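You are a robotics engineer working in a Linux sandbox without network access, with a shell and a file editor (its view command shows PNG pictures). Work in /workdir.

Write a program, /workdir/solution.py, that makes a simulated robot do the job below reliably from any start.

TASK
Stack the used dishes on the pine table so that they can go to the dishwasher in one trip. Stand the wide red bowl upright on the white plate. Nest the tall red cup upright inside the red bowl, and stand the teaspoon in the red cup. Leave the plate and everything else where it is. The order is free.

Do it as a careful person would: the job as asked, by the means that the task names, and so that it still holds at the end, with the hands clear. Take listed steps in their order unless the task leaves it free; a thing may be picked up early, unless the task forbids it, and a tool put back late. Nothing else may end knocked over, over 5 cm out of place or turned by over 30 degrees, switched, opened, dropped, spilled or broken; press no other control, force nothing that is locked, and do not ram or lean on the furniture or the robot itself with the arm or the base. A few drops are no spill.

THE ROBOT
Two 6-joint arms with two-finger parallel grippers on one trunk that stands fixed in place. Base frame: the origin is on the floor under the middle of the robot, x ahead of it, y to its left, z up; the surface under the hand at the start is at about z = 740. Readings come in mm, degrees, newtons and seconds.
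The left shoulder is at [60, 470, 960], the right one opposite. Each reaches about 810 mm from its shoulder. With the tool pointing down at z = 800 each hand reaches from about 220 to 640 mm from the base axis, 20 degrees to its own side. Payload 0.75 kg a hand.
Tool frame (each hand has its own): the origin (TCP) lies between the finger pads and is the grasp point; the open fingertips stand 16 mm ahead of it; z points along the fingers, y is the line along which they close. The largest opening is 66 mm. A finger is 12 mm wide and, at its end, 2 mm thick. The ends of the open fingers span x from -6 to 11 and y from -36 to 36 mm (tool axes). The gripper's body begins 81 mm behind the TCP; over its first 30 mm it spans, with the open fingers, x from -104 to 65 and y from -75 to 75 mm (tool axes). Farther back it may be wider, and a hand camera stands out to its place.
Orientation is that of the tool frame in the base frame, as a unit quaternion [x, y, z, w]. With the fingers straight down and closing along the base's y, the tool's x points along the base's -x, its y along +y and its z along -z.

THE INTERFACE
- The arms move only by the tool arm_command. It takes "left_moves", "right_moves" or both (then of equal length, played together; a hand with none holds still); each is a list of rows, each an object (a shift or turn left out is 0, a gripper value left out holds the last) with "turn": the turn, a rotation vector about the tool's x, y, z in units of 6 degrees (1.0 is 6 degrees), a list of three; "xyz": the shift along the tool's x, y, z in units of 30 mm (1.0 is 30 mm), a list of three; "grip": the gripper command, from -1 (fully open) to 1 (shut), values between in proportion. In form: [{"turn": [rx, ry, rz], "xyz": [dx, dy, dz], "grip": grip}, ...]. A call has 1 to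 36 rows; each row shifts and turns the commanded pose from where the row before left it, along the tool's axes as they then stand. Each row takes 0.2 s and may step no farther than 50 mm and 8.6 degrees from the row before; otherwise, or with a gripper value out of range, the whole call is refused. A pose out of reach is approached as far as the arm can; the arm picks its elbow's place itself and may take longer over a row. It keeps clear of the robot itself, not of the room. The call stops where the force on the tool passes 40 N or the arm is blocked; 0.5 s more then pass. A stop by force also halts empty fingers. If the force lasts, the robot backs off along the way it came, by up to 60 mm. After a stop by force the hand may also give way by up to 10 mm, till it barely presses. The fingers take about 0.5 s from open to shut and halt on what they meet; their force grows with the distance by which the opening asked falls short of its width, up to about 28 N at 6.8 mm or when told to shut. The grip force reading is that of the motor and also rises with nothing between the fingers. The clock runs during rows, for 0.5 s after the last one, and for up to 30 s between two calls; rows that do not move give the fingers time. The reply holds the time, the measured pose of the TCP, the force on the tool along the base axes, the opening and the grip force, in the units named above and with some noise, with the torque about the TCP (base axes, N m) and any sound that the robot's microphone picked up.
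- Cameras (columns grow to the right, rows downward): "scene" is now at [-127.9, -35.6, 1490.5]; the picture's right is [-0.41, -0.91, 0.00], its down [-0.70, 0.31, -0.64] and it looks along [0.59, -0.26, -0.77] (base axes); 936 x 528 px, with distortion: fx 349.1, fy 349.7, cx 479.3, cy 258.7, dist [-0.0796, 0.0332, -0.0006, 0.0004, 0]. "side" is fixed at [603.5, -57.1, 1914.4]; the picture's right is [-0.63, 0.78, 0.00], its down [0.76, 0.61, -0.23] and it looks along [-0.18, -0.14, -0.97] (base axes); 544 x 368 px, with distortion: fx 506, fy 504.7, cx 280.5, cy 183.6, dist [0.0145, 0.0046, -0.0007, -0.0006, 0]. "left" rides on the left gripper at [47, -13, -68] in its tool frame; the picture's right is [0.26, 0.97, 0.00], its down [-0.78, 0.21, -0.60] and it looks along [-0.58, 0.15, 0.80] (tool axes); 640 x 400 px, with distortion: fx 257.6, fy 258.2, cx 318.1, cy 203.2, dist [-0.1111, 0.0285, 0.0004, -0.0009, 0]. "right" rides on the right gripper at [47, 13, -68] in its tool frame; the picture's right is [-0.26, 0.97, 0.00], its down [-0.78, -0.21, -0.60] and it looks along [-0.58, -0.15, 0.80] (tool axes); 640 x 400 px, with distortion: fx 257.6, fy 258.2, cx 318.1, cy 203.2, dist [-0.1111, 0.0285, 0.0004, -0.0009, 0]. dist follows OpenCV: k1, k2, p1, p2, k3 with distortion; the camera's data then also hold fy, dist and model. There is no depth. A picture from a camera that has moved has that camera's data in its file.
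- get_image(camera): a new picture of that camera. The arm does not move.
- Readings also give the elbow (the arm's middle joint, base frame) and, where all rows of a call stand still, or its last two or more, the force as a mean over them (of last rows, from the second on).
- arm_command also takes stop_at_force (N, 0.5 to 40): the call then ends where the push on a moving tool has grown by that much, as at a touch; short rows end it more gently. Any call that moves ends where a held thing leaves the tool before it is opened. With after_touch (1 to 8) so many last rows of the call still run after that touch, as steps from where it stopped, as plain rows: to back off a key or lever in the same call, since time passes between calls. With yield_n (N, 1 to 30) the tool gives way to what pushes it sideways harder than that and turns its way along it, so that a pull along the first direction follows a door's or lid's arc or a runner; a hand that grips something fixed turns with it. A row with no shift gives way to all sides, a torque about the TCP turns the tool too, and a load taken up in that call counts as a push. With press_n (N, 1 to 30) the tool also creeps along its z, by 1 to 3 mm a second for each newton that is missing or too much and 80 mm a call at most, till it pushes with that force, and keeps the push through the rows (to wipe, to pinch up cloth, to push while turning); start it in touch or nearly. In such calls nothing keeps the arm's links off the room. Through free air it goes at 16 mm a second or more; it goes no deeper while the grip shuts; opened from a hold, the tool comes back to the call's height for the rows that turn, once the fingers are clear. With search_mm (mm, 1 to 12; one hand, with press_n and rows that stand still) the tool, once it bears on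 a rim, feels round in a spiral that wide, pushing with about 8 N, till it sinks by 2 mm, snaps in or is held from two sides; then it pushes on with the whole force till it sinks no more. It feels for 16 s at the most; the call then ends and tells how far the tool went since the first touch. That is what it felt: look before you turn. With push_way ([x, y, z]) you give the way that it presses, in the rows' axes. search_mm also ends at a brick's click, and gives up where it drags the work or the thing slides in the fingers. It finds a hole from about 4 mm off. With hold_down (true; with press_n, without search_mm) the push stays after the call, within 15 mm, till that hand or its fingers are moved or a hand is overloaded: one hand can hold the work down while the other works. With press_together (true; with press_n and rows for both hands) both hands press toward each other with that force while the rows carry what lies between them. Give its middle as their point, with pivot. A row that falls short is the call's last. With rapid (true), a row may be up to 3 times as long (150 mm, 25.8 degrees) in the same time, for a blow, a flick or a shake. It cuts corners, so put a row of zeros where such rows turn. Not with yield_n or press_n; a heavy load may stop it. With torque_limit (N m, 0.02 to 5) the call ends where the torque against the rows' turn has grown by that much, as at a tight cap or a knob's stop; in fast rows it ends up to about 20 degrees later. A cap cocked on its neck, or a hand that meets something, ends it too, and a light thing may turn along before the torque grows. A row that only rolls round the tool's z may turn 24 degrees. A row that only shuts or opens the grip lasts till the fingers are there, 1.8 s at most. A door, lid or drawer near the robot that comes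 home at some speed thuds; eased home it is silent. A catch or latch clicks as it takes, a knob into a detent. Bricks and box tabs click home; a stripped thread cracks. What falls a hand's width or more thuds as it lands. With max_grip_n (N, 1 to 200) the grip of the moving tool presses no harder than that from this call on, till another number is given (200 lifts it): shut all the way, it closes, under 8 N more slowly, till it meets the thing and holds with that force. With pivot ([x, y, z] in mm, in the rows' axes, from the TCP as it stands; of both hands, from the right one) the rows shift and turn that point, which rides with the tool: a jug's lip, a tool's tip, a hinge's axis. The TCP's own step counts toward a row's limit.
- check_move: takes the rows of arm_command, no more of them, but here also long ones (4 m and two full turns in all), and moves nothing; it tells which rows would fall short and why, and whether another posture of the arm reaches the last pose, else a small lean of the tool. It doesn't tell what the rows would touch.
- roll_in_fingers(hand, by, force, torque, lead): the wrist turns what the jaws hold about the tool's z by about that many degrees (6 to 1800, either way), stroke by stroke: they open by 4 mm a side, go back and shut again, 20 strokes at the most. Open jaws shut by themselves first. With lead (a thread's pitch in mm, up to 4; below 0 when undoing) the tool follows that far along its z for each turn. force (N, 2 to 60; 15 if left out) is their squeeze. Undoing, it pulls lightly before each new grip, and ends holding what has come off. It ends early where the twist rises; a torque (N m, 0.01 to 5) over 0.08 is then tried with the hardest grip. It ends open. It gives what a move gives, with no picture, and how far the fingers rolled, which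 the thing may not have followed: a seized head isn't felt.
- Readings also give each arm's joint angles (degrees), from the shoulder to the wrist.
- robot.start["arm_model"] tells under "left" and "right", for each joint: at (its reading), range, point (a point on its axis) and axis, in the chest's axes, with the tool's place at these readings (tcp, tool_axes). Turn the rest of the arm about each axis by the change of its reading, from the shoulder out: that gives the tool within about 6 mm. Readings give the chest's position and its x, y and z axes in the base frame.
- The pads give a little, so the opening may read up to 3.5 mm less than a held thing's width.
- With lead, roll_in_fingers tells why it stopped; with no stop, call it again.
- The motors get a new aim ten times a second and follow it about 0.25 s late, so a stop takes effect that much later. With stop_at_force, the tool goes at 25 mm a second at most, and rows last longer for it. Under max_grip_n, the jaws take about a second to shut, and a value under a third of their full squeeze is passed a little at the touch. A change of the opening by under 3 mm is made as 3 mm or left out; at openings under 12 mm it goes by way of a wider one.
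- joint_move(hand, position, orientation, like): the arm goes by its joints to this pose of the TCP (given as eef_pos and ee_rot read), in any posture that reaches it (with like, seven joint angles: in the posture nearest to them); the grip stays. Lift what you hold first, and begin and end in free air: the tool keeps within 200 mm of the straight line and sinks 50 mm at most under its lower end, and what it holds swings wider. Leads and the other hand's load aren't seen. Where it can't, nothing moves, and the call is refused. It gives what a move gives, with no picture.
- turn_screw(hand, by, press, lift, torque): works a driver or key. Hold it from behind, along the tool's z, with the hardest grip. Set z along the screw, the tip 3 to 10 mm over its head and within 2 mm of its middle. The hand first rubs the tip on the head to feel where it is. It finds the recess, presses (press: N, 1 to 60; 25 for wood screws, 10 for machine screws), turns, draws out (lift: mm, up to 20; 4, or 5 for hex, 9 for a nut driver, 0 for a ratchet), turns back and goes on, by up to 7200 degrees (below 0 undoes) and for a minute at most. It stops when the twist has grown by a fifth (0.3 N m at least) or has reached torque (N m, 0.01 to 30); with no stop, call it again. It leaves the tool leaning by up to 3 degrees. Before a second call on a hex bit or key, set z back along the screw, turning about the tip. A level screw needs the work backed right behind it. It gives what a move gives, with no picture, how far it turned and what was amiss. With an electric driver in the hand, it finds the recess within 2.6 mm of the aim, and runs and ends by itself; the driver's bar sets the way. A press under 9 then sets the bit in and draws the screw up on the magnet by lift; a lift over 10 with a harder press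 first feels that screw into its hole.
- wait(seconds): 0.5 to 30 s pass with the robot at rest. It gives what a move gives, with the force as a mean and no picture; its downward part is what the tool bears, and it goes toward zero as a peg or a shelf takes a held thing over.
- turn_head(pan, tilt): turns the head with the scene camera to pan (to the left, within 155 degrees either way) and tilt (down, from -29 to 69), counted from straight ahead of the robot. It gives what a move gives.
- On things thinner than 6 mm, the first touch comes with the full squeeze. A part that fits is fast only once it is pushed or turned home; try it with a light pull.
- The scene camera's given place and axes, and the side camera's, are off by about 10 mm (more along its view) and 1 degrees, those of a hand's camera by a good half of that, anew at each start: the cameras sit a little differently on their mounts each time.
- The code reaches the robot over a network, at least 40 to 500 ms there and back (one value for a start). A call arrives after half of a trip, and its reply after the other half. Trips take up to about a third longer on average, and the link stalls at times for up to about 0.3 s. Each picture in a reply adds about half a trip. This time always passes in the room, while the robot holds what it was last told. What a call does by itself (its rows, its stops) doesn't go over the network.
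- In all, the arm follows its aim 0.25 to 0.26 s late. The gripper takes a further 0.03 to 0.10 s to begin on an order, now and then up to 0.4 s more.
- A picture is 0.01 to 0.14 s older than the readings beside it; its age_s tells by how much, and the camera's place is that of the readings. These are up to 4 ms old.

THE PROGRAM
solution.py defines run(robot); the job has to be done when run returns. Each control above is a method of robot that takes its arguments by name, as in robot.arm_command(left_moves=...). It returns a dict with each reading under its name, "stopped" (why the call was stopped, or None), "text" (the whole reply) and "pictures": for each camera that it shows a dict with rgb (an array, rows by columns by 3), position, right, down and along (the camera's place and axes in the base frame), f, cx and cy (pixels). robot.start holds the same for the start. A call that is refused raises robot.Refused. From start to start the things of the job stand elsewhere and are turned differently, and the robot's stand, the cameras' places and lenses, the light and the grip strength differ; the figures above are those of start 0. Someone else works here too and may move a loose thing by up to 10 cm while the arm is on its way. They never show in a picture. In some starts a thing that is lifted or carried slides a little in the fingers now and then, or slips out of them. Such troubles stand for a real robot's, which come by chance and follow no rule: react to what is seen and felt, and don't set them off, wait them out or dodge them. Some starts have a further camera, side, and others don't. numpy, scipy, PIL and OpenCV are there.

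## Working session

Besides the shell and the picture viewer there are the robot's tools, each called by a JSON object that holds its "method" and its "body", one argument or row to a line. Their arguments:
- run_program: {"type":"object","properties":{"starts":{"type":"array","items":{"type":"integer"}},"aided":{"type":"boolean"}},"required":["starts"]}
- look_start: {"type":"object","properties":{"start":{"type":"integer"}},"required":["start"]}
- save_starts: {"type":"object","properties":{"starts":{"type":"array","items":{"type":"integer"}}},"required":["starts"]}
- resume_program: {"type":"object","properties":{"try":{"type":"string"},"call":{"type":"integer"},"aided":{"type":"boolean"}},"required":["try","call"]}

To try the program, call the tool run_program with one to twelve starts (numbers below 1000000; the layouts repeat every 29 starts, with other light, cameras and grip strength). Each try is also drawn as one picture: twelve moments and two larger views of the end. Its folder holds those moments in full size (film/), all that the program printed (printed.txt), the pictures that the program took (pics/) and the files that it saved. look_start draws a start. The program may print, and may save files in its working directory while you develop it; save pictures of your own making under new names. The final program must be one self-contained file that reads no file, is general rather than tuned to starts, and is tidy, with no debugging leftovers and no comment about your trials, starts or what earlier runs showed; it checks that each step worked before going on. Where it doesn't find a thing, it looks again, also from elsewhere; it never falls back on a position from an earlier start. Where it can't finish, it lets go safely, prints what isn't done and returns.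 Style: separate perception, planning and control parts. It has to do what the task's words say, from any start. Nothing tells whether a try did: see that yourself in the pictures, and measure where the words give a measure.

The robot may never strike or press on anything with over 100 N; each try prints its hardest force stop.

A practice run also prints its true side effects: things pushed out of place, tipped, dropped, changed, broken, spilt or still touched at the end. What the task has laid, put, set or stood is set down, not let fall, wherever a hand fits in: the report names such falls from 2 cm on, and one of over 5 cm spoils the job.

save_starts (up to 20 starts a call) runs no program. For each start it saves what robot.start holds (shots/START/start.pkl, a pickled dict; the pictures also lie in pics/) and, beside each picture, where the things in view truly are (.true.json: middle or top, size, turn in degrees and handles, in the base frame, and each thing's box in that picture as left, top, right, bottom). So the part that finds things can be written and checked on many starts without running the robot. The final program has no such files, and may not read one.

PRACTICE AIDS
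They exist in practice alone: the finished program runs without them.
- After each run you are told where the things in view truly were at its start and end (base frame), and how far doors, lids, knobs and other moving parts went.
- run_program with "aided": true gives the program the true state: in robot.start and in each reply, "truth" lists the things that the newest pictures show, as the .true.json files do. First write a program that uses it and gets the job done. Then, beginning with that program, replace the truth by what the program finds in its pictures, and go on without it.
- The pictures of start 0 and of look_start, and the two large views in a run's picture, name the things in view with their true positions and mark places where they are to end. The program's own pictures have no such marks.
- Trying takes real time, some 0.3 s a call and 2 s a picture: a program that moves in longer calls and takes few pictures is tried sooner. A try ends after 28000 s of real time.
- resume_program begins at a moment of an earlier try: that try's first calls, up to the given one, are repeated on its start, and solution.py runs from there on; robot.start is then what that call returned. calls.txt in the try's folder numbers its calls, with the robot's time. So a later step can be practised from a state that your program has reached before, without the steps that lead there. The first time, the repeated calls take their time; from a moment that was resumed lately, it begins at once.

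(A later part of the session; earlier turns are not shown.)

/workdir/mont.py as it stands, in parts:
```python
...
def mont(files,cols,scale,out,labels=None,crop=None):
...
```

```bash
cd /workdir; ls runs/058_start3000/pics | tr '\n' ' ' | cut -c1-3500; cat mont.py
```

```text
000_left.json 000_left.png 000_right.json 000_right.png 000_scene.json 000_scene.png 000_side.json 000_side.png 005_scene.json 005_scene.png 006_left.json 006_left.png 009_left.json 009_left.png 011_left.json 011_left.png 014_right.json 014_right.png 016_right.json 016_right.png 019_right.json 019_right.png 022_scene.json 022_scene.png 023_left.json 023_left.png 024_right.json 024_right.png 028_scene.json 028_scene.png 029_right.json 029_right.png 037_scene.json 037_scene.png 038_right.json 038_right.png 044_scene.json 044_scene.png 045_left.json 045_left.png 046_right.json 046_right.png 049_scene.json 049_scene.png 050_left.json 050_left.png 051_right.json 051_right.png 063_scene.json 063_scene.png 064_left.json 064_left.png 065_right.json 065_right.png 067_scene.json 067_scene.png 068_left.json 068_left.png 069_right.json 069_right.png 083_scene.json 083_scene.png 084_left.json 084_left.png 085_right.json 085_right.png 089_scene.json 089_scene.png 090_right.json 090_right.png 096_scene.json 096_scene.png 097_right.json 097_right.png 101_scene.json 101_scene.png 102_left.json 102_left.png 103_right.json 103_right.png 105_scene.json 105_scene.png 106_left.json 106_left.png 107_right.json 107_right.png 109_scene.json 109_scene.png 110_left.json 110_left.png 111_right.json 111_right.png 118_scene.json 118_scene.png 119_left.json 119_left.png 120_right.json 120_right.png 124_scene.json 124_scene.png 125_left.json 125_left.png 126_right.json 126_right.png 136_scene.json 136_scene.png 137_left.json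 137_left.png 138_right.json 138_right.png 142_scene.json 142_scene.png 143_right.json 143_right.png 148_scene.json 148_scene.png 149_right.json 149_right.png 154_scene.json 154_scene.png 155_left.json 155_left.png 156_right.json 156_right.png 158_scene.json 158_scene.png 159_left.json 159_left.png 160_right.json 160_right.png 170_scene.json 170_scene.png 171_left.json 171_left.png 172_right.json 172_right.png 178_scene.json 178_scene.png 179_left.json 179_left.png 180_right.json 180_right.png 190_scene.json 190_scene.png 191_left.json 191_left.png 192_right.json 192_right.png 195_scene.json 195_scene.png 196_left.json 196_left.png 201_scene.json 201_scene.png 202_left.json 202_left.png 207_scene.json 207_scene.png 208_left.json 208_left.png 209_right.json 209_right.png 214_scene.json 214_scene.png 215_left.json 215_left.png 216_right.json 216_right.png 227_scene.json 227_scene.png 228_left.json 228_left.png 229_right.json 229_right.png 231_left.json 231_left.png 236_left.json 236_left.png 250_scene.json 250_scene.png 251_left.json 251_left.png 252_right.json 252_right.png 264_scene.json 264_scene.png 265_left.json 265_left.png 266_right.json 266_right.png 270_scene.json 270_scene.png 271_left.json 271_left.png 272_right.json 272_right.png 275_scene.json 275_scene.png 276_left.json 276_left.png 277_right.json 277_right.png 300_scene.json 300_scene.png 301_left.json 301_left.png 302_right.json 302_right.png 304_scene.json 304_scene.png 305_left.json 305_left.png 
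import sys,cv2,numpy as np
def mont(files,cols,scale,out,labels=None,crop=None):
    ims=[]
    for k,f in enumerate(files):
        im=cv2.imread(f) if isinstance(f,str) else f
        if crop: im=im[crop[1]:crop[3],crop[0]:crop[2]]
        im=cv2.resize(im,None,fx=scale,fy=scale,interpolation=cv2.INTER_AREA if scale<1 else cv2.INTER_CUBIC)
        if labels: cv2.putText(im,str(labels[k]),(4,16),0,0.55,(0,255,255),2)
        ims.append(im)
    h=max(i.shape[0] for i in ims); w=max(i.shape[1] for i in ims)
    rows=-(-len(ims)//cols)
    M=np.zeros((rows*h,cols*w,3),np.uint8)
    for k,i in enumerate(ims): M[k//cols*h:k//cols*h+i.shape[0],k%cols*w:k%cols*w+i.shape[1]]=i
    cv2.imwrite(out,M)
```

```bash
cd /workdir; python3 - <<'EOF'
from mont import mont
import cv2
d='runs/058_start3000/pics/'
ims=[];lab=[]
for n in (158,170,178,190,207,214,227):
    im=cv2.imread(d+f'{n}_scene.png')[140:360,360:580]; ims.append(cv2.resize(im,None,fx=1.8,fy=1.8,interpolation=cv2.INTER_CUBIC)); lab.append(f'{n} scene')
for n in ('159_left','171_left','179_left','191_left','192_right'):
    im=cv2.imread(d+n+'.png')[:396,120:516]; ims.append(im); lab.append(n)
mont(ims,4,1,'v/a.png',lab)
EOF
```

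```text
(no output)
```

View /workdir/v/a.png

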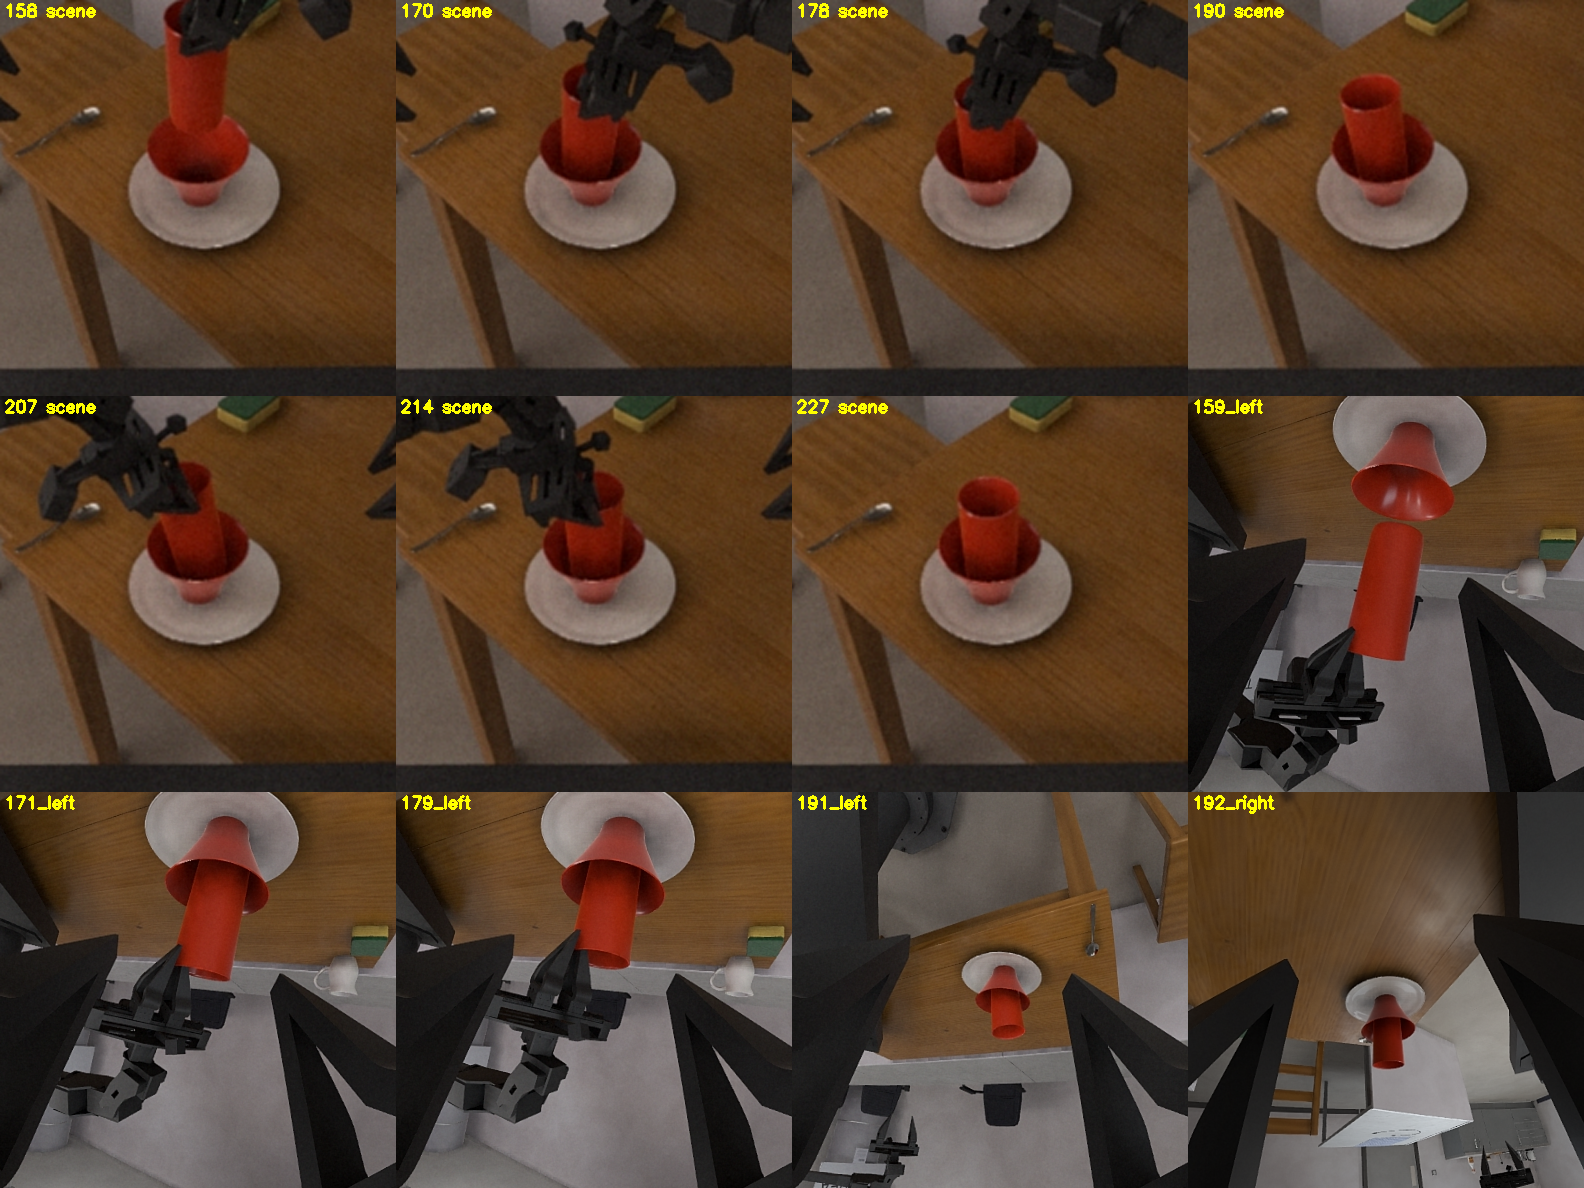

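{"method": "run_program", "body": {
  "starts": [3012,3013,3014,3015,3016,3017,3018,3019,3020,3021,3022,3023]
}}

```text
start 3012: the program ran to its end; ended at 287 s after 215 calls; force stops 0; side effects: none; picture: runs/059_start3012/film.png
truly, at the start (base frame, mm): red bowl middle [539.0, 102.0, 785.0], turned -172.0 degrees; side plate middle [312.0, -131.0, 750.0], turned -91.0 degrees; red cup middle [491.0, -141.0, 813.0], turned -30.0 degrees; teaspoon middle [322.0, 79.0, 747.0], turned 89.0 degrees
truly, at the end (base frame, mm): red bowl middle [319.0, -140.0, 791.0], turned -171.0 degrees; side plate middle [312.0, -131.0, 750.0], turned -91.0 degrees; red cup middle [317.0, -140.0, 840.0], turned -28.0 degrees; teaspoon middle [310.0, -151.0, 839.0], turned 32.0 degrees
Trying again: the bowl has moved
Trying again: the left arm stopped: stopped in row 12 (left hand): the held thing left the tool; the commanded pose is now the measured one
Done: the bowl is on the plate, the cup in the bowl and the spoon in the cup.

start 3013: the program ran to its end; ended at 257 s after 190 calls; force stops 0; side effects: none; picture: runs/059_start3013/film.png
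truly, at the start (base frame, mm): red bowl middle [694.0, -168.0, 785.0], turned -7.0 degrees; side plate middle [429.0, -20.0, 750.0], turned -145.0 degrees; red cup middle [558.0, -289.0, 813.0], turned -6.0 degrees; teaspoon middle [670.0, 214.0, 747.0], turned 95.0 degrees
truly, at the end (base frame, mm): red bowl middle [431.0, -19.0, 791.0], turned -2.0 degrees; side plate middle [429.0, -20.0, 750.0], turned -145.0 degrees; red cup middle [431.0, -20.0, 840.0], turned -13.0 degrees; teaspoon middle [438.0, -12.0, 838.0], turned -131.0 degrees
Done: the bowl is on the plate, the cup in the bowl and the spoon in the cup.

start 3014: the program ran to its end; ended at 299 s after 181 calls; force stops 0; side effects: none; picture: runs/059_start3014/film.png
truly, at the start (base frame, mm): red bowl middle [593.0, -115.0, 785.0], turned -1.0 degrees; side plate middle [309.0, -184.0, 750.0], turned -90.0 degrees; red cup middle [442.0, -392.0, 813.0], turned 66.0 degrees; teaspoon middle [353.0, 57.0, 747.0], turned 59.0 degrees
truly, at the end (base frame, mm): red bowl middle [311.0, -184.0, 791.0], turned 40.0 degrees; side plate middle [309.0, -184.0, 750.0], turned -90.0 degrees; red cup middle [310.0, -185.0, 840.0], turned 66.0 degrees; teaspoon middle [313.0, -196.0, 839.0], turned 120.0 degrees
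Trying again: the spoon does not lie as it seemed to
Done: the bowl is on the plate, the cup in the bowl and the spoon in the cup.

start 3015: the program ran to its end; ended at 229 s after 194 calls; force stops 0; side effects: none; picture: runs/059_start3015/film.png
truly, at the start (base frame, mm): red bowl middle [617.0, 172.0, 785.0], turned -137.0 degrees; side plate middle [312.0, 38.0, 750.0], turned 88.0 degrees; red cup middle [541.0, -93.0, 813.0], turned -37.0 degrees; teaspoon middle [272.0, 359.0, 747.0], turned -88.0 degrees
truly, at the end (base frame, mm): red bowl middle [315.0, 36.0, 791.0], turned 179.0 degrees; side plate middle [312.0, 38.0, 750.0], turned 88.0 degrees; red cup middle [315.0, 35.0, 840.0], turned -35.0 degrees; teaspoon middle [322.0, 40.0, 838.0], turned -156.0 degrees
Done: the bowl is on the plate, the cup in the bowl and the spoon in the cup.

start 3016: the program ran to its end; ended at 200 s after 169 calls; force stops 0; side effects: none; picture: runs/059_start3016/film.png
truly, at the start (base frame, mm): red bowl middle [544.0, -100.0, 785.0], turned -105.0 degrees; side plate middle [333.0, -312.0, 750.0], turned -75.0 degrees; red cup middle [590.0, -322.0, 813.0], turned -136.0 degrees; teaspoon middle [269.0, -46.0, 747.0], turned -169.0 degrees
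truly, at the end (base frame, mm): red bowl middle [335.0, -312.0, 791.0], turned -76.0 degrees; side plate middle [333.0, -312.0, 750.0], turned -75.0 degrees; red cup middle [336.0, -312.0, 840.0], turned -137.0 degrees; teaspoon middle [326.0, -308.0, 837.0], turned -18.0 degrees
Done: the bowl is on the plate, the cup in the bowl and the spoon in the cup.

start 3017: the program ran to its end; ended at 323 s after 233 calls; force stops 0; side effects: none; picture: runs/059_start3017/film.png
truly, at the start (base frame, mm): red bowl middle [632.0, 217.0, 785.0], turned -43.0 degrees; side plate middle [328.0, 75.0, 750.0], turned 107.0 degrees; red cup middle [478.0, -157.0, 813.0], turned -155.0 degrees; teaspoon middle [297.0, 295.0, 747.0], turned 36.0 degrees
truly, at the end (base frame, mm): red bowl middle [330.0, 73.0, 791.0], turned -82.0 degrees; side plate middle [328.0, 75.0, 750.0], turned 107.0 degrees; red cup middle [329.0, 74.0, 840.0], turned -142.0 degrees; teaspoon middle [330.0, 91.0, 840.0], turned -70.0 degrees
Done: the bowl is on the plate, the cup in the bowl and the spoon in the cup.

start 3018: the program ran to its end; ended at 291 s after 186 calls; force stops 0; side effects: none; picture: runs/059_start3018/film.png
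truly, at the start (base frame, mm): red bowl middle [587.0, -100.0, 785.0], turned -85.0 degrees; side plate middle [320.0, -115.0, 750.0], turned -180.0 degrees; red cup middle [499.0, -239.0, 813.0], turned 36.0 degrees; teaspoon middle [277.0, 72.0, 747.0], turned 88.0 degrees
truly, at the end (base frame, mm): red bowl middle [324.0, -114.0, 791.0], turned -136.0 degrees; side plate middle [320.0, -115.0, 750.0], turned 180.0 degrees; red cup middle [324.0, -115.0, 840.0], turned 35.0 degrees; teaspoon middle [324.0, -129.0, 839.0], turned 66.0 degrees
Done: the bowl is on the plate, the cup in the bowl and the spoon in the cup.

start 3019: the program ran to its end; ended at 286 s after 186 calls; force stops 0; side effects: none; picture: runs/059_start3019/film.png
truly, at the start (base frame, mm): red bowl middle [587.0, 52.0, 785.0], turned 122.0 degrees; side plate middle [287.0, 4.0, 750.0], turned -162.0 degrees; red cup middle [497.0, -200.0, 813.0], turned 109.0 degrees; teaspoon middle [319.0, 227.0, 747.0], turned -10.0 degrees
truly, at the end (base frame, mm): red bowl middle [287.0, 0.0, 791.0], turned 61.0 degrees; side plate middle [287.0, 4.0, 750.0], turned -162.0 degrees; red cup middle [288.0, 1.0, 840.0], turned 107.0 degrees; teaspoon middle [297.0, 2.0, 840.0], turned 132.0 degrees
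Trying again: the bowl has moved
Done: the bowl is on the plate, the cup in the bowl and the spoon in the cup.

start 3020: the program ran to its end; ended at 252 s after 188 calls; force stops 0; side effects: none; picture: runs/059_start3020/film.png
truly, at the start (base frame, mm): red bowl middle [489.0, 107.0, 785.0], turned 139.0 degrees; side plate middle [331.0, -159.0, 750.0], turned 99.0 degrees; red cup middle [629.0, -206.0, 813.0], turned 81.0 degrees; teaspoon middle [325.0, 164.0, 747.0], turned 133.0 degrees
truly, at the end (base frame, mm): red bowl middle [332.0, -164.0, 791.0], turned 140.0 degrees; side plate middle [331.0, -159.0, 750.0], turned 99.0 degrees; red cup middle [332.0, -164.0, 840.0], turned 76.0 degrees; teaspoon middle [345.0, -167.0, 839.0], turned 174.0 degrees
Done: the bowl is on the plate, the cup in the bowl and the spoon in the cup.

start 3021: the program ran to its end; ended at 233 s after 171 calls; force stops 0; side effects: none; picture: runs/059_start3021/film.png
truly, at the start (base frame, mm): red bowl middle [531.0, -80.0, 785.0], turned 25.0 degrees; side plate middle [317.0, -145.0, 750.0], turned -86.0 degrees; red cup middle [481.0, -330.0, 813.0], turned -36.0 degrees; teaspoon middle [484.0, 187.0, 747.0], turned 12.0 degrees
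truly, at the end (base frame, mm): red bowl middle [315.0, -146.0, 791.0], turned 46.0 degrees; side plate middle [317.0, -145.0, 750.0], turned -86.0 degrees; red cup middle [314.0, -145.0, 840.0], turned -37.0 degrees; teaspoon middle [303.0, -150.0, 839.0], turned 3.0 degrees
Done: the bowl is on the plate, the cup in the bowl and the spoon in the cup.

start 3022: the program ran to its end; ended at 231 s after 179 calls; force stops 0; side effects: none; picture: runs/059_start3022/film.png
truly, at the start (base frame, mm): red bowl middle [540.0, 51.0, 785.0], turned -143.0 degrees; side plate middle [288.0, -202.0, 750.0], turned 105.0 degrees; red cup middle [485.0, -192.0, 813.0], turned -59.0 degrees; teaspoon middle [276.0, 181.0, 747.0], turned -159.0 degrees
truly, at the end (base frame, mm): red bowl middle [288.0, -204.0, 791.0], turned -142.0 degrees; side plate middle [288.0, -202.0, 750.0], turned 105.0 degrees; red cup middle [288.0, -205.0, 840.0], turned -55.0 degrees; teaspoon middle [297.0, -218.0, 839.0], turned 127.0 degrees
Trying again: the spoon has moved
Done: the bowl is on the plate, the cup in the bowl and the spoon in the cup.

start 3023: the program ran to its end; ended at 228 s after 191 calls; force stops 0; side effects: none; picture: runs/059_start3023/film.png
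truly, at the start (base frame, mm): red bowl middle [589.0, -18.0, 785.0], turned -56.0 degrees; side plate middle [330.0, -145.0, 750.0], turned 85.0 degrees; red cup middle [524.0, -364.0, 813.0], turned -60.0 degrees; teaspoon middle [320.0, 210.0, 747.0], turned -62.0 degrees
truly, at the end (base frame, mm): red bowl middle [331.0, -144.0, 791.0], turned -5.0 degrees; side plate middle [330.0, -145.0, 750.0], turned 85.0 degrees; red cup middle [331.0, -144.0, 840.0], turned -62.0 degrees; teaspoon middle [333.0, -160.0, 839.0], turned 73.0 degrees
Trying again: the spoon has moved
Done: the bowl is on the plate, the cup in the bowl and the spoon in the cup.
```

{"method": "run_program", "body": {
  "starts": [3024,3025,3026,3027,3028,3029,3030,3031,3032,3033,3034,3035]
}}

```text
start 3024: the program ran to its end; ended at 241 s after 178 calls; force stops 0; side effects: none; picture: runs/060_start3024/film.png
truly, at the start (base frame, mm): red bowl middle [613.0, 156.0, 785.0], turned -160.0 degrees; side plate middle [361.0, -16.0, 750.0], turned -95.0 degrees; red cup middle [592.0, -277.0, 813.0], turned 63.0 degrees; teaspoon middle [349.0, 278.0, 747.0], turned 18.0 degrees
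truly, at the end (base frame, mm): red bowl middle [363.0, -19.0, 791.0], turned -175.0 degrees; side plate middle [361.0, -16.0, 750.0], turned -95.0 degrees; red cup middle [363.0, -19.0, 839.0], turned 62.0 degrees; teaspoon middle [371.0, -17.0, 838.0], turned -159.0 degrees
Done: the bowl is on the plate, the cup in the bowl and the spoon in the cup.

start 3025: the program ran to its end; ended at 272 s after 174 calls; force stops 0; side effects: none; picture: runs/060_start3025/film.png
truly, at the start (base frame, mm): red bowl middle [572.0, -128.0, 785.0], turned 157.0 degrees; side plate middle [323.0, -171.0, 750.0], turned -37.0 degrees; red cup middle [341.0, -381.0, 813.0], turned -107.0 degrees; teaspoon middle [310.0, 73.0, 747.0], turned -143.0 degrees
truly, at the end (base frame, mm): red bowl middle [324.0, -171.0, 791.0], turned -149.0 degrees; side plate middle [323.0, -171.0, 750.0], turned -37.0 degrees; red cup middle [324.0, -171.0, 840.0], turned -108.0 degrees; teaspoon middle [320.0, -185.0, 839.0], turned 57.0 degrees
Done: the bowl is on the plate, the cup in the bowl and the spoon in the cup.

start 3026: the program ran to its end; ended at 220 s after 192 calls; force stops 0; side effects: none; picture: runs/060_start3026/film.png
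truly, at the start (base frame, mm): red bowl middle [586.0, -80.0, 785.0], turned -161.0 degrees; side plate middle [292.0, -60.0, 750.0], turned 121.0 degrees; red cup middle [476.0, -337.0, 813.0], turned -40.0 degrees; teaspoon middle [376.0, 142.0, 747.0], turned -9.0 degrees
truly, at the end (base frame, mm): red bowl middle [295.0, -59.0, 791.0], turned -110.0 degrees; side plate middle [292.0, -60.0, 750.0], turned 121.0 degrees; red cup middle [295.0, -60.0, 840.0], turned -35.0 degrees; teaspoon middle [290.0, -73.0, 839.0], turned 66.0 degrees
Trying again: the bowl has moved
Done: the bowl is on the plate, the cup in the bowl and the spoon in the cup.

start 3027: the program ran to its end; ended at 212 s after 181 calls; force stops 0; side effects: none; picture: runs/060_start3027/film.png
truly, at the start (base frame, mm): red bowl middle [593.0, 54.0, 785.0], turned -41.0 degrees; side plate middle [287.0, 3.0, 750.0], turned -133.0 degrees; red cup middle [498.0, -161.0, 813.0], turned 52.0 degrees; teaspoon middle [377.0, 226.0, 747.0], turned -179.0 degrees
truly, at the end (base frame, mm): red bowl middle [288.0, -2.0, 791.0], turned -83.0 degrees; side plate middle [287.0, 3.0, 750.0], turned -133.0 degrees; red cup middle [287.0, -2.0, 840.0], turned 55.0 degrees; teaspoon middle [283.0, 17.0, 838.0], turned -55.0 degrees
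Done: the bowl is on the plate, the cup in the bowl and the spoon in the cup.

start 3028: the program ran to its end; ended at 243 s after 169 calls; force stops 0; side effects: none; picture: runs/060_start3028/film.png
truly, at the start (base frame, mm): red bowl middle [650.0, -112.0, 785.0], turned 95.0 degrees; side plate middle [324.0, -283.0, 750.0], turned -180.0 degrees; red cup middle [570.0, -362.0, 813.0], turned -178.0 degrees; teaspoon middle [484.0, 59.0, 747.0], turned 106.0 degrees
truly, at the end (base frame, mm): red bowl middle [324.0, -282.0, 791.0], turned 136.0 degrees; side plate middle [324.0, -283.0, 750.0], turned -180.0 degrees; red cup middle [323.0, -282.0, 840.0], turned -179.0 degrees; teaspoon middle [335.0, -288.0, 839.0], turned 146.0 degrees
Done: the bowl is on the plate, the cup in the bowl and the spoon in the cup.

start 3029: the program ran to its end; ended at 234 s after 187 calls; force stops 0; side effects: none; picture: runs/060_start3029/film.png
truly, at the start (base frame, mm): red bowl middle [663.0, -194.0, 785.0], turned -97.0 degrees; side plate middle [473.0, 6.0, 750.0], turned 85.0 degrees; red cup middle [354.0, -186.0, 813.0], turned -115.0 degrees; teaspoon middle [588.0, 218.0, 747.0], turned -54.0 degrees
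truly, at the end (base frame, mm): red bowl middle [483.0, 7.0, 791.0], turned -102.0 degrees; side plate middle [473.0, 6.0, 750.0], turned 85.0 degrees; red cup middle [483.0, 7.0, 840.0], turned -105.0 degrees; teaspoon middle [478.0, 25.0, 839.0], turned -48.0 degrees
Done: the bowl is on the plate, the cup in the bowl and the spoon in the cup.

start 3030: the program ran to its end; ended at 261 s after 202 calls; force stops 0; side effects: none; picture: runs/060_start3030/film.png
truly, at the start (base frame, mm): red bowl middle [651.0, 154.0, 785.0], turned 88.0 degrees; side plate middle [321.0, 52.0, 750.0], turned 170.0 degrees; red cup middle [577.0, -198.0, 813.0], turned 86.0 degrees; teaspoon middle [391.0, 343.0, 747.0], turned -81.0 degrees
truly, at the end (base frame, mm): red bowl middle [322.0, 53.0, 791.0], turned 65.0 degrees; side plate middle [321.0, 52.0, 750.0], turned 170.0 degrees; red cup middle [323.0, 53.0, 840.0], turned 84.0 degrees; teaspoon middle [337.0, 54.0, 839.0], turned 173.0 degrees
Trying again: the spoon does not lie as it seemed to
Done: the bowl is on the plate, the cup in the bowl and the spoon in the cup.

start 3031: the program ran to its end; ended at 232 s after 175 calls; force stops 0; side effects: none; picture: runs/060_start3031/film.png
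truly, at the start (base frame, mm): red bowl middle [620.0, -105.0, 785.0], turned 158.0 degrees; side plate middle [335.0, -316.0, 750.0], turned -176.0 degrees; red cup middle [652.0, -294.0, 813.0], turned 133.0 degrees; teaspoon middle [477.0, 43.0, 747.0], turned 148.0 degrees
truly, at the end (base frame, mm): red bowl middle [335.0, -315.0, 791.0], turned -140.0 degrees; side plate middle [335.0, -316.0, 750.0], turned -176.0 degrees; red cup middle [333.0, -314.0, 840.0], turned 145.0 degrees; teaspoon middle [317.0, -310.0, 838.0], turned -21.0 degrees
Done: the bowl is on the plate, the cup in the bowl and the spoon in the cup.

start 3032: the program ran to its end; ended at 232 s after 193 calls; force stops 0; side effects: none; picture: runs/060_start3032/film.png
truly, at the start (base frame, mm): red bowl middle [566.0, 231.0, 785.0], turned -179.0 degrees; side plate middle [390.0, 18.0, 750.0], turned -92.0 degrees; red cup middle [587.0, -166.0, 813.0], turned 78.0 degrees; teaspoon middle [424.0, 257.0, 747.0], turned -79.0 degrees
truly, at the end (base frame, mm): red bowl middle [390.0, 12.0, 791.0], turned 168.0 degrees; side plate middle [390.0, 18.0, 750.0], turned -92.0 degrees; red cup middle [390.0, 14.0, 840.0], turned 81.0 degrees; teaspoon middle [404.0, 8.0, 839.0], turned 151.0 degrees
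Done: the bowl is on the plate, the cup in the bowl and the spoon in the cup.

start 3033: the program ran to its end; ended at 228 s after 181 calls; force stops 0; side effects: none; picture: runs/060_start3033/film.png
truly, at the start (base frame, mm): red bowl middle [548.0, 65.0, 785.0], turned -91.0 degrees; side plate middle [324.0, -196.0, 750.0], turned -99.0 degrees; red cup middle [611.0, -190.0, 813.0], turned 166.0 degrees; teaspoon middle [312.0, 53.0, 747.0], turned -135.0 degrees
truly, at the end (base frame, mm): red bowl middle [326.0, -200.0, 791.0], turned -96.0 degrees; side plate middle [324.0, -196.0, 750.0], turned -99.0 degrees; red cup middle [326.0, -200.0, 840.0], turned 167.0 degrees; teaspoon middle [334.0, -199.0, 840.0], turned -131.0 degrees
Done: the bowl is on the plate, the cup in the bowl and the spoon in the cup.

start 3034: the program ran to its end; ended at 219 s after 169 calls; force stops 0; side effects: none; picture: runs/060_start3034/film.png
truly, at the start (base frame, mm): red bowl middle [580.0, -147.0, 785.0], turned 132.0 degrees; side plate middle [321.0, -305.0, 750.0], turned 94.0 degrees; red cup middle [501.0, -423.0, 813.0], turned -155.0 degrees; teaspoon middle [363.0, 46.0, 747.0], turned 42.0 degrees
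truly, at the end (base frame, mm): red bowl middle [323.0, -306.0, 791.0], turned 81.0 degrees; side plate middle [321.0, -305.0, 750.0], turned 94.0 degrees; red cup middle [323.0, -307.0, 840.0], turned -155.0 degrees; teaspoon middle [312.0, -318.0, 838.0], turned 24.0 degrees
Done: the bowl is on the plate, the cup in the bowl and the spoon in the cup.

start 3035: the program ran to its end; ended at 226 s after 170 calls; force stops 0; side effects: none; picture: runs/060_start3035/film.png
truly, at the start (base frame, mm): red bowl middle [582.0, 22.0, 785.0], turned -4.0 degrees; side plate middle [326.0, -108.0, 750.0], turned -103.0 degrees; red cup middle [509.0, -256.0, 813.0], turned 84.0 degrees; teaspoon middle [305.0, 106.0, 747.0], turned 33.0 degrees
truly, at the end (base frame, mm): red bowl middle [329.0, -111.0, 791.0], turned -6.0 degrees; side plate middle [326.0, -108.0, 750.0], turned -103.0 degrees; red cup middle [329.0, -111.0, 840.0], turned 85.0 degrees; teaspoon middle [326.0, -125.0, 839.0], turned 40.0 degrees
Done: the bowl is on the plate, the cup in the bowl and the spoon in the cup.
```

View /workdir/runs/059_start3012/film.png

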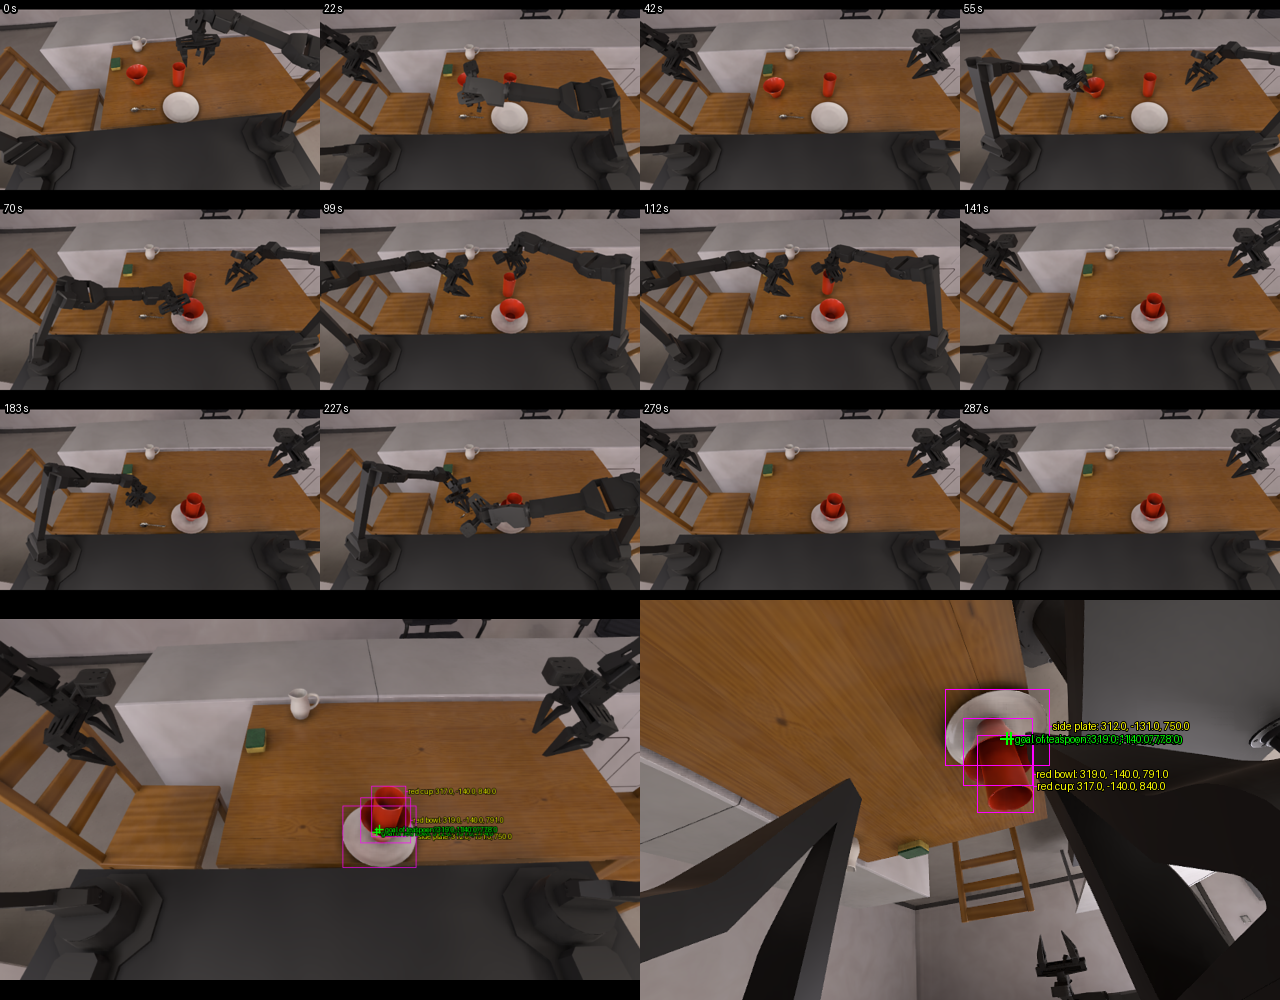

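{"method": "run_program", "body": {
  "starts": [48211,97533,123457,205861,314159,402777,518303,606061,733219,818181,905417,999983]
}}

```text
start 48211: the program ran to its end; ended at 495 s after 340 calls; force stops 0; side effects: none; picture: runs/061_start48211/film.png
truly, at the start (base frame, mm): red bowl middle [663.0, -194.0, 785.0], turned -97.0 degrees; side plate middle [473.0, 6.0, 750.0], turned 85.0 degrees; red cup middle [354.0, -186.0, 813.0], turned -115.0 degrees; teaspoon middle [588.0, 218.0, 747.0], turned -54.0 degrees
truly, at the end (base frame, mm): red bowl middle [475.0, 1.0, 791.0], turned -98.0 degrees; side plate middle [473.0, 6.0, 750.0], turned 85.0 degrees; red cup middle [475.0, 2.0, 840.0], turned -4.0 degrees; teaspoon middle [489.0, -4.0, 839.0], turned 131.0 degrees
Trying again: the right arm has no free way
Trying again: the spoon has moved
Trying again: no hand can take the spoon
Trying again: the spoon does not lie as it seemed to
Done: the bowl is on the plate, the cup in the bowl and the spoon in the cup.

start 97533: the program ran to its end; ended at 200 s after 177 calls; force stops 0; side effects: none; picture: runs/061_start97533/film.png
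truly, at the start (base frame, mm): red bowl middle [540.0, 51.0, 785.0], turned -143.0 degrees; side plate middle [288.0, -202.0, 750.0], turned 105.0 degrees; red cup middle [485.0, -192.0, 813.0], turned -59.0 degrees; teaspoon middle [276.0, 181.0, 747.0], turned -159.0 degrees
truly, at the end (base frame, mm): red bowl middle [291.0, -206.0, 791.0], turned -142.0 degrees; side plate middle [288.0, -202.0, 750.0], turned 105.0 degrees; red cup middle [291.0, -205.0, 840.0], turned -58.0 degrees; teaspoon middle [287.0, -208.0, 840.0], turned -27.0 degrees
Done: the bowl is on the plate, the cup in the bowl and the spoon in the cup.

start 123457: the program ran to its end; ended at 207 s after 182 calls; force stops 0; side effects: none; picture: runs/061_start123457/film.png
truly, at the start (base frame, mm): red bowl middle [489.0, 107.0, 785.0], turned 139.0 degrees; side plate middle [331.0, -159.0, 750.0], turned 99.0 degrees; red cup middle [629.0, -206.0, 813.0], turned 81.0 degrees; teaspoon middle [325.0, 164.0, 747.0], turned 133.0 degrees
truly, at the end (base frame, mm): red bowl middle [333.0, -162.0, 791.0], turned 143.0 degrees; side plate middle [331.0, -159.0, 750.0], turned 99.0 degrees; red cup middle [333.0, -163.0, 840.0], turned 88.0 degrees; teaspoon middle [332.0, -175.0, 839.0], turned 88.0 degrees
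Done: the bowl is on the plate, the cup in the bowl and the spoon in the cup.

start 205861: the program ran to its end; ended at 280 s after 174 calls; force stops 0; side effects: none; picture: runs/061_start205861/film.png
truly, at the start (base frame, mm): red bowl middle [582.0, 22.0, 785.0], turned -4.0 degrees; side plate middle [326.0, -108.0, 750.0], turned -103.0 degrees; red cup middle [509.0, -256.0, 813.0], turned 84.0 degrees; teaspoon middle [305.0, 106.0, 747.0], turned 33.0 degrees
truly, at the end (base frame, mm): red bowl middle [326.0, -112.0, 791.0], turned -5.0 degrees; side plate middle [326.0, -108.0, 750.0], turned -103.0 degrees; red cup middle [326.0, -114.0, 840.0], turned 79.0 degrees; teaspoon middle [327.0, -129.0, 839.0], turned 83.0 degrees
Done: the bowl is on the plate, the cup in the bowl and the spoon in the cup.

start 314159: the program ran to its end; ended at 280 s after 213 calls; force stops 0; side effects: none; picture: runs/061_start314159/film.png
truly, at the start (base frame, mm): red bowl middle [587.0, -100.0, 785.0], turned -85.0 degrees; side plate middle [320.0, -115.0, 750.0], turned -180.0 degrees; red cup middle [499.0, -239.0, 813.0], turned 36.0 degrees; teaspoon middle [277.0, 72.0, 747.0], turned 88.0 degrees
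truly, at the end (base frame, mm): red bowl middle [321.0, -114.0, 791.0], turned -131.0 degrees; side plate middle [320.0, -115.0, 750.0], turned -180.0 degrees; red cup middle [319.0, -116.0, 840.0], turned 36.0 degrees; teaspoon middle [307.0, -115.0, 838.0], turned -7.0 degrees
Trying again: the left arm stopped: stopped in row 19 (left hand): the held thing left the tool; the commanded pose is now the measured one
Done: the bowl is on the plate, the cup in the bowl and the spoon in the cup.

start 402777: the program ran to its end; ended at 247 s after 201 calls; force stops 0; side effects: none; picture: runs/061_start402777/film.png
truly, at the start (base frame, mm): red bowl middle [539.0, 102.0, 785.0], turned -172.0 degrees; side plate middle [312.0, -131.0, 750.0], turned -91.0 degrees; red cup middle [491.0, -141.0, 813.0], turned -30.0 degrees; teaspoon middle [322.0, 79.0, 747.0], turned 89.0 degrees
truly, at the end (base frame, mm): red bowl middle [316.0, -136.0, 791.0], turned -167.0 degrees; side plate middle [312.0, -131.0, 750.0], turned -91.0 degrees; red cup middle [316.0, -136.0, 840.0], turned -29.0 degrees; teaspoon middle [308.0, -145.0, 838.0], turned 5.0 degrees
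Trying again: the bowl has moved
Done: the bowl is on the plate, the cup in the bowl and the spoon in the cup.

start 518303: the program ran to its end; ended at 218 s after 176 calls; force stops 0; side effects: none; picture: runs/061_start518303/film.png
truly, at the start (base frame, mm): red bowl middle [620.0, -105.0, 785.0], turned 158.0 degrees; side plate middle [335.0, -316.0, 750.0], turned -176.0 degrees; red cup middle [652.0, -294.0, 813.0], turned 133.0 degrees; teaspoon middle [477.0, 43.0, 747.0], turned 148.0 degrees
truly, at the end (base frame, mm): red bowl middle [333.0, -316.0, 791.0], turned -140.0 degrees; side plate middle [335.0, -316.0, 750.0], turned -176.0 degrees; red cup middle [333.0, -315.0, 840.0], turned 135.0 degrees; teaspoon middle [318.0, -305.0, 838.0], turned -33.0 degrees
Done: the bowl is on the plate, the cup in the bowl and the spoon in the cup.

start 606061: the program ran to its end; ended at 204 s after 173 calls; force stops 0; side effects: none; picture: runs/061_start606061/film.png
truly, at the start (base frame, mm): red bowl middle [582.0, 22.0, 785.0], turned -4.0 degrees; side plate middle [326.0, -108.0, 750.0], turned -103.0 degrees; red cup middle [509.0, -256.0, 813.0], turned 84.0 degrees; teaspoon middle [305.0, 106.0, 747.0], turned 33.0 degrees
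truly, at the end (base frame, mm): red bowl middle [328.0, -114.0, 791.0], turned -6.0 degrees; side plate middle [326.0, -108.0, 750.0], turned -103.0 degrees; red cup middle [327.0, -115.0, 840.0], turned 83.0 degrees; teaspoon middle [319.0, -127.0, 839.0], turned 38.0 degrees
Done: the bowl is on the plate, the cup in the bowl and the spoon in the cup.

start 733219: the program ran to its end; ended at 213 s after 170 calls; force stops 0; side effects: none; picture: runs/061_start733219/film.png
truly, at the start (base frame, mm): red bowl middle [650.0, -112.0, 785.0], turned 95.0 degrees; side plate middle [324.0, -283.0, 750.0], turned -180.0 degrees; red cup middle [570.0, -362.0, 813.0], turned -178.0 degrees; teaspoon middle [484.0, 59.0, 747.0], turned 106.0 degrees
truly, at the end (base frame, mm): red bowl middle [324.0, -284.0, 791.0], turned 138.0 degrees; side plate middle [324.0, -283.0, 750.0], turned -180.0 degrees; red cup middle [323.0, -284.0, 840.0], turned 179.0 degrees; teaspoon middle [331.0, -282.0, 838.0], turned -151.0 degrees
Done: the bowl is on the plate, the cup in the bowl and the spoon in the cup.

start 818181: the program ran to its end; ended at 219 s after 178 calls; force stops 0; side effects: none; picture: runs/061_start818181/film.png
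truly, at the start (base frame, mm): red bowl middle [489.0, 107.0, 785.0], turned 139.0 degrees; side plate middle [331.0, -159.0, 750.0], turned 99.0 degrees; red cup middle [629.0, -206.0, 813.0], turned 81.0 degrees; teaspoon middle [325.0, 164.0, 747.0], turned 133.0 degrees
truly, at the end (base frame, mm): red bowl middle [331.0, -162.0, 791.0], turned 142.0 degrees; side plate middle [331.0, -159.0, 750.0], turned 99.0 degrees; red cup middle [332.0, -162.0, 840.0], turned 90.0 degrees; teaspoon middle [326.0, -160.0, 840.0], turned -21.0 degrees
Done: the bowl is on the plate, the cup in the bowl and the spoon in the cup.

start 905417: the program ran to its end; ended at 303 s after 209 calls; force stops 0; side effects: none; picture: runs/061_start905417/film.png
truly, at the start (base frame, mm): red bowl middle [613.0, 156.0, 785.0], turned -160.0 degrees; side plate middle [361.0, -16.0, 750.0], turned -95.0 degrees; red cup middle [592.0, -277.0, 813.0], turned 63.0 degrees; teaspoon middle [349.0, 278.0, 747.0], turned 18.0 degrees
truly, at the end (base frame, mm): red bowl middle [366.0, -26.0, 791.0], turned -168.0 degrees; side plate middle [361.0, -16.0, 750.0], turned -95.0 degrees; red cup middle [366.0, -27.0, 840.0], turned 61.0 degrees; teaspoon middle [363.0, -37.0, 838.0], turned 55.0 degrees
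Trying again: the bowl has moved
Trying again: the spoon does not lie as it seemed to
Done: the bowl is on the plate, the cup in the bowl and the spoon in the cup.

start 999983: the program ran to its end; ended at 372 s after 284 calls; force stops 0; side effects: none; picture: runs/061_start999983/film.png
truly, at the start (base frame, mm): red bowl middle [531.0, -80.0, 785.0], turned 25.0 degrees; side plate middle [317.0, -145.0, 750.0], turned -86.0 degrees; red cup middle [481.0, -330.0, 813.0], turned -36.0 degrees; teaspoon middle [484.0, 187.0, 747.0], turned 12.0 degrees
truly, at the end (base frame, mm): red bowl middle [319.0, -145.0, 791.0], turned -24.0 degrees; side plate middle [317.0, -145.0, 750.0], turned -86.0 degrees; red cup middle [319.0, -144.0, 840.0], turned -38.0 degrees; teaspoon middle [329.0, -152.0, 839.0], turned 156.0 degrees
Trying again: the bowl has moved
Trying again: the right hand has missed the handle
Trying again: the right hand has missed the handle
Done: the bowl is on the plate, the cup in the bowl and the spoon in the cup.
```

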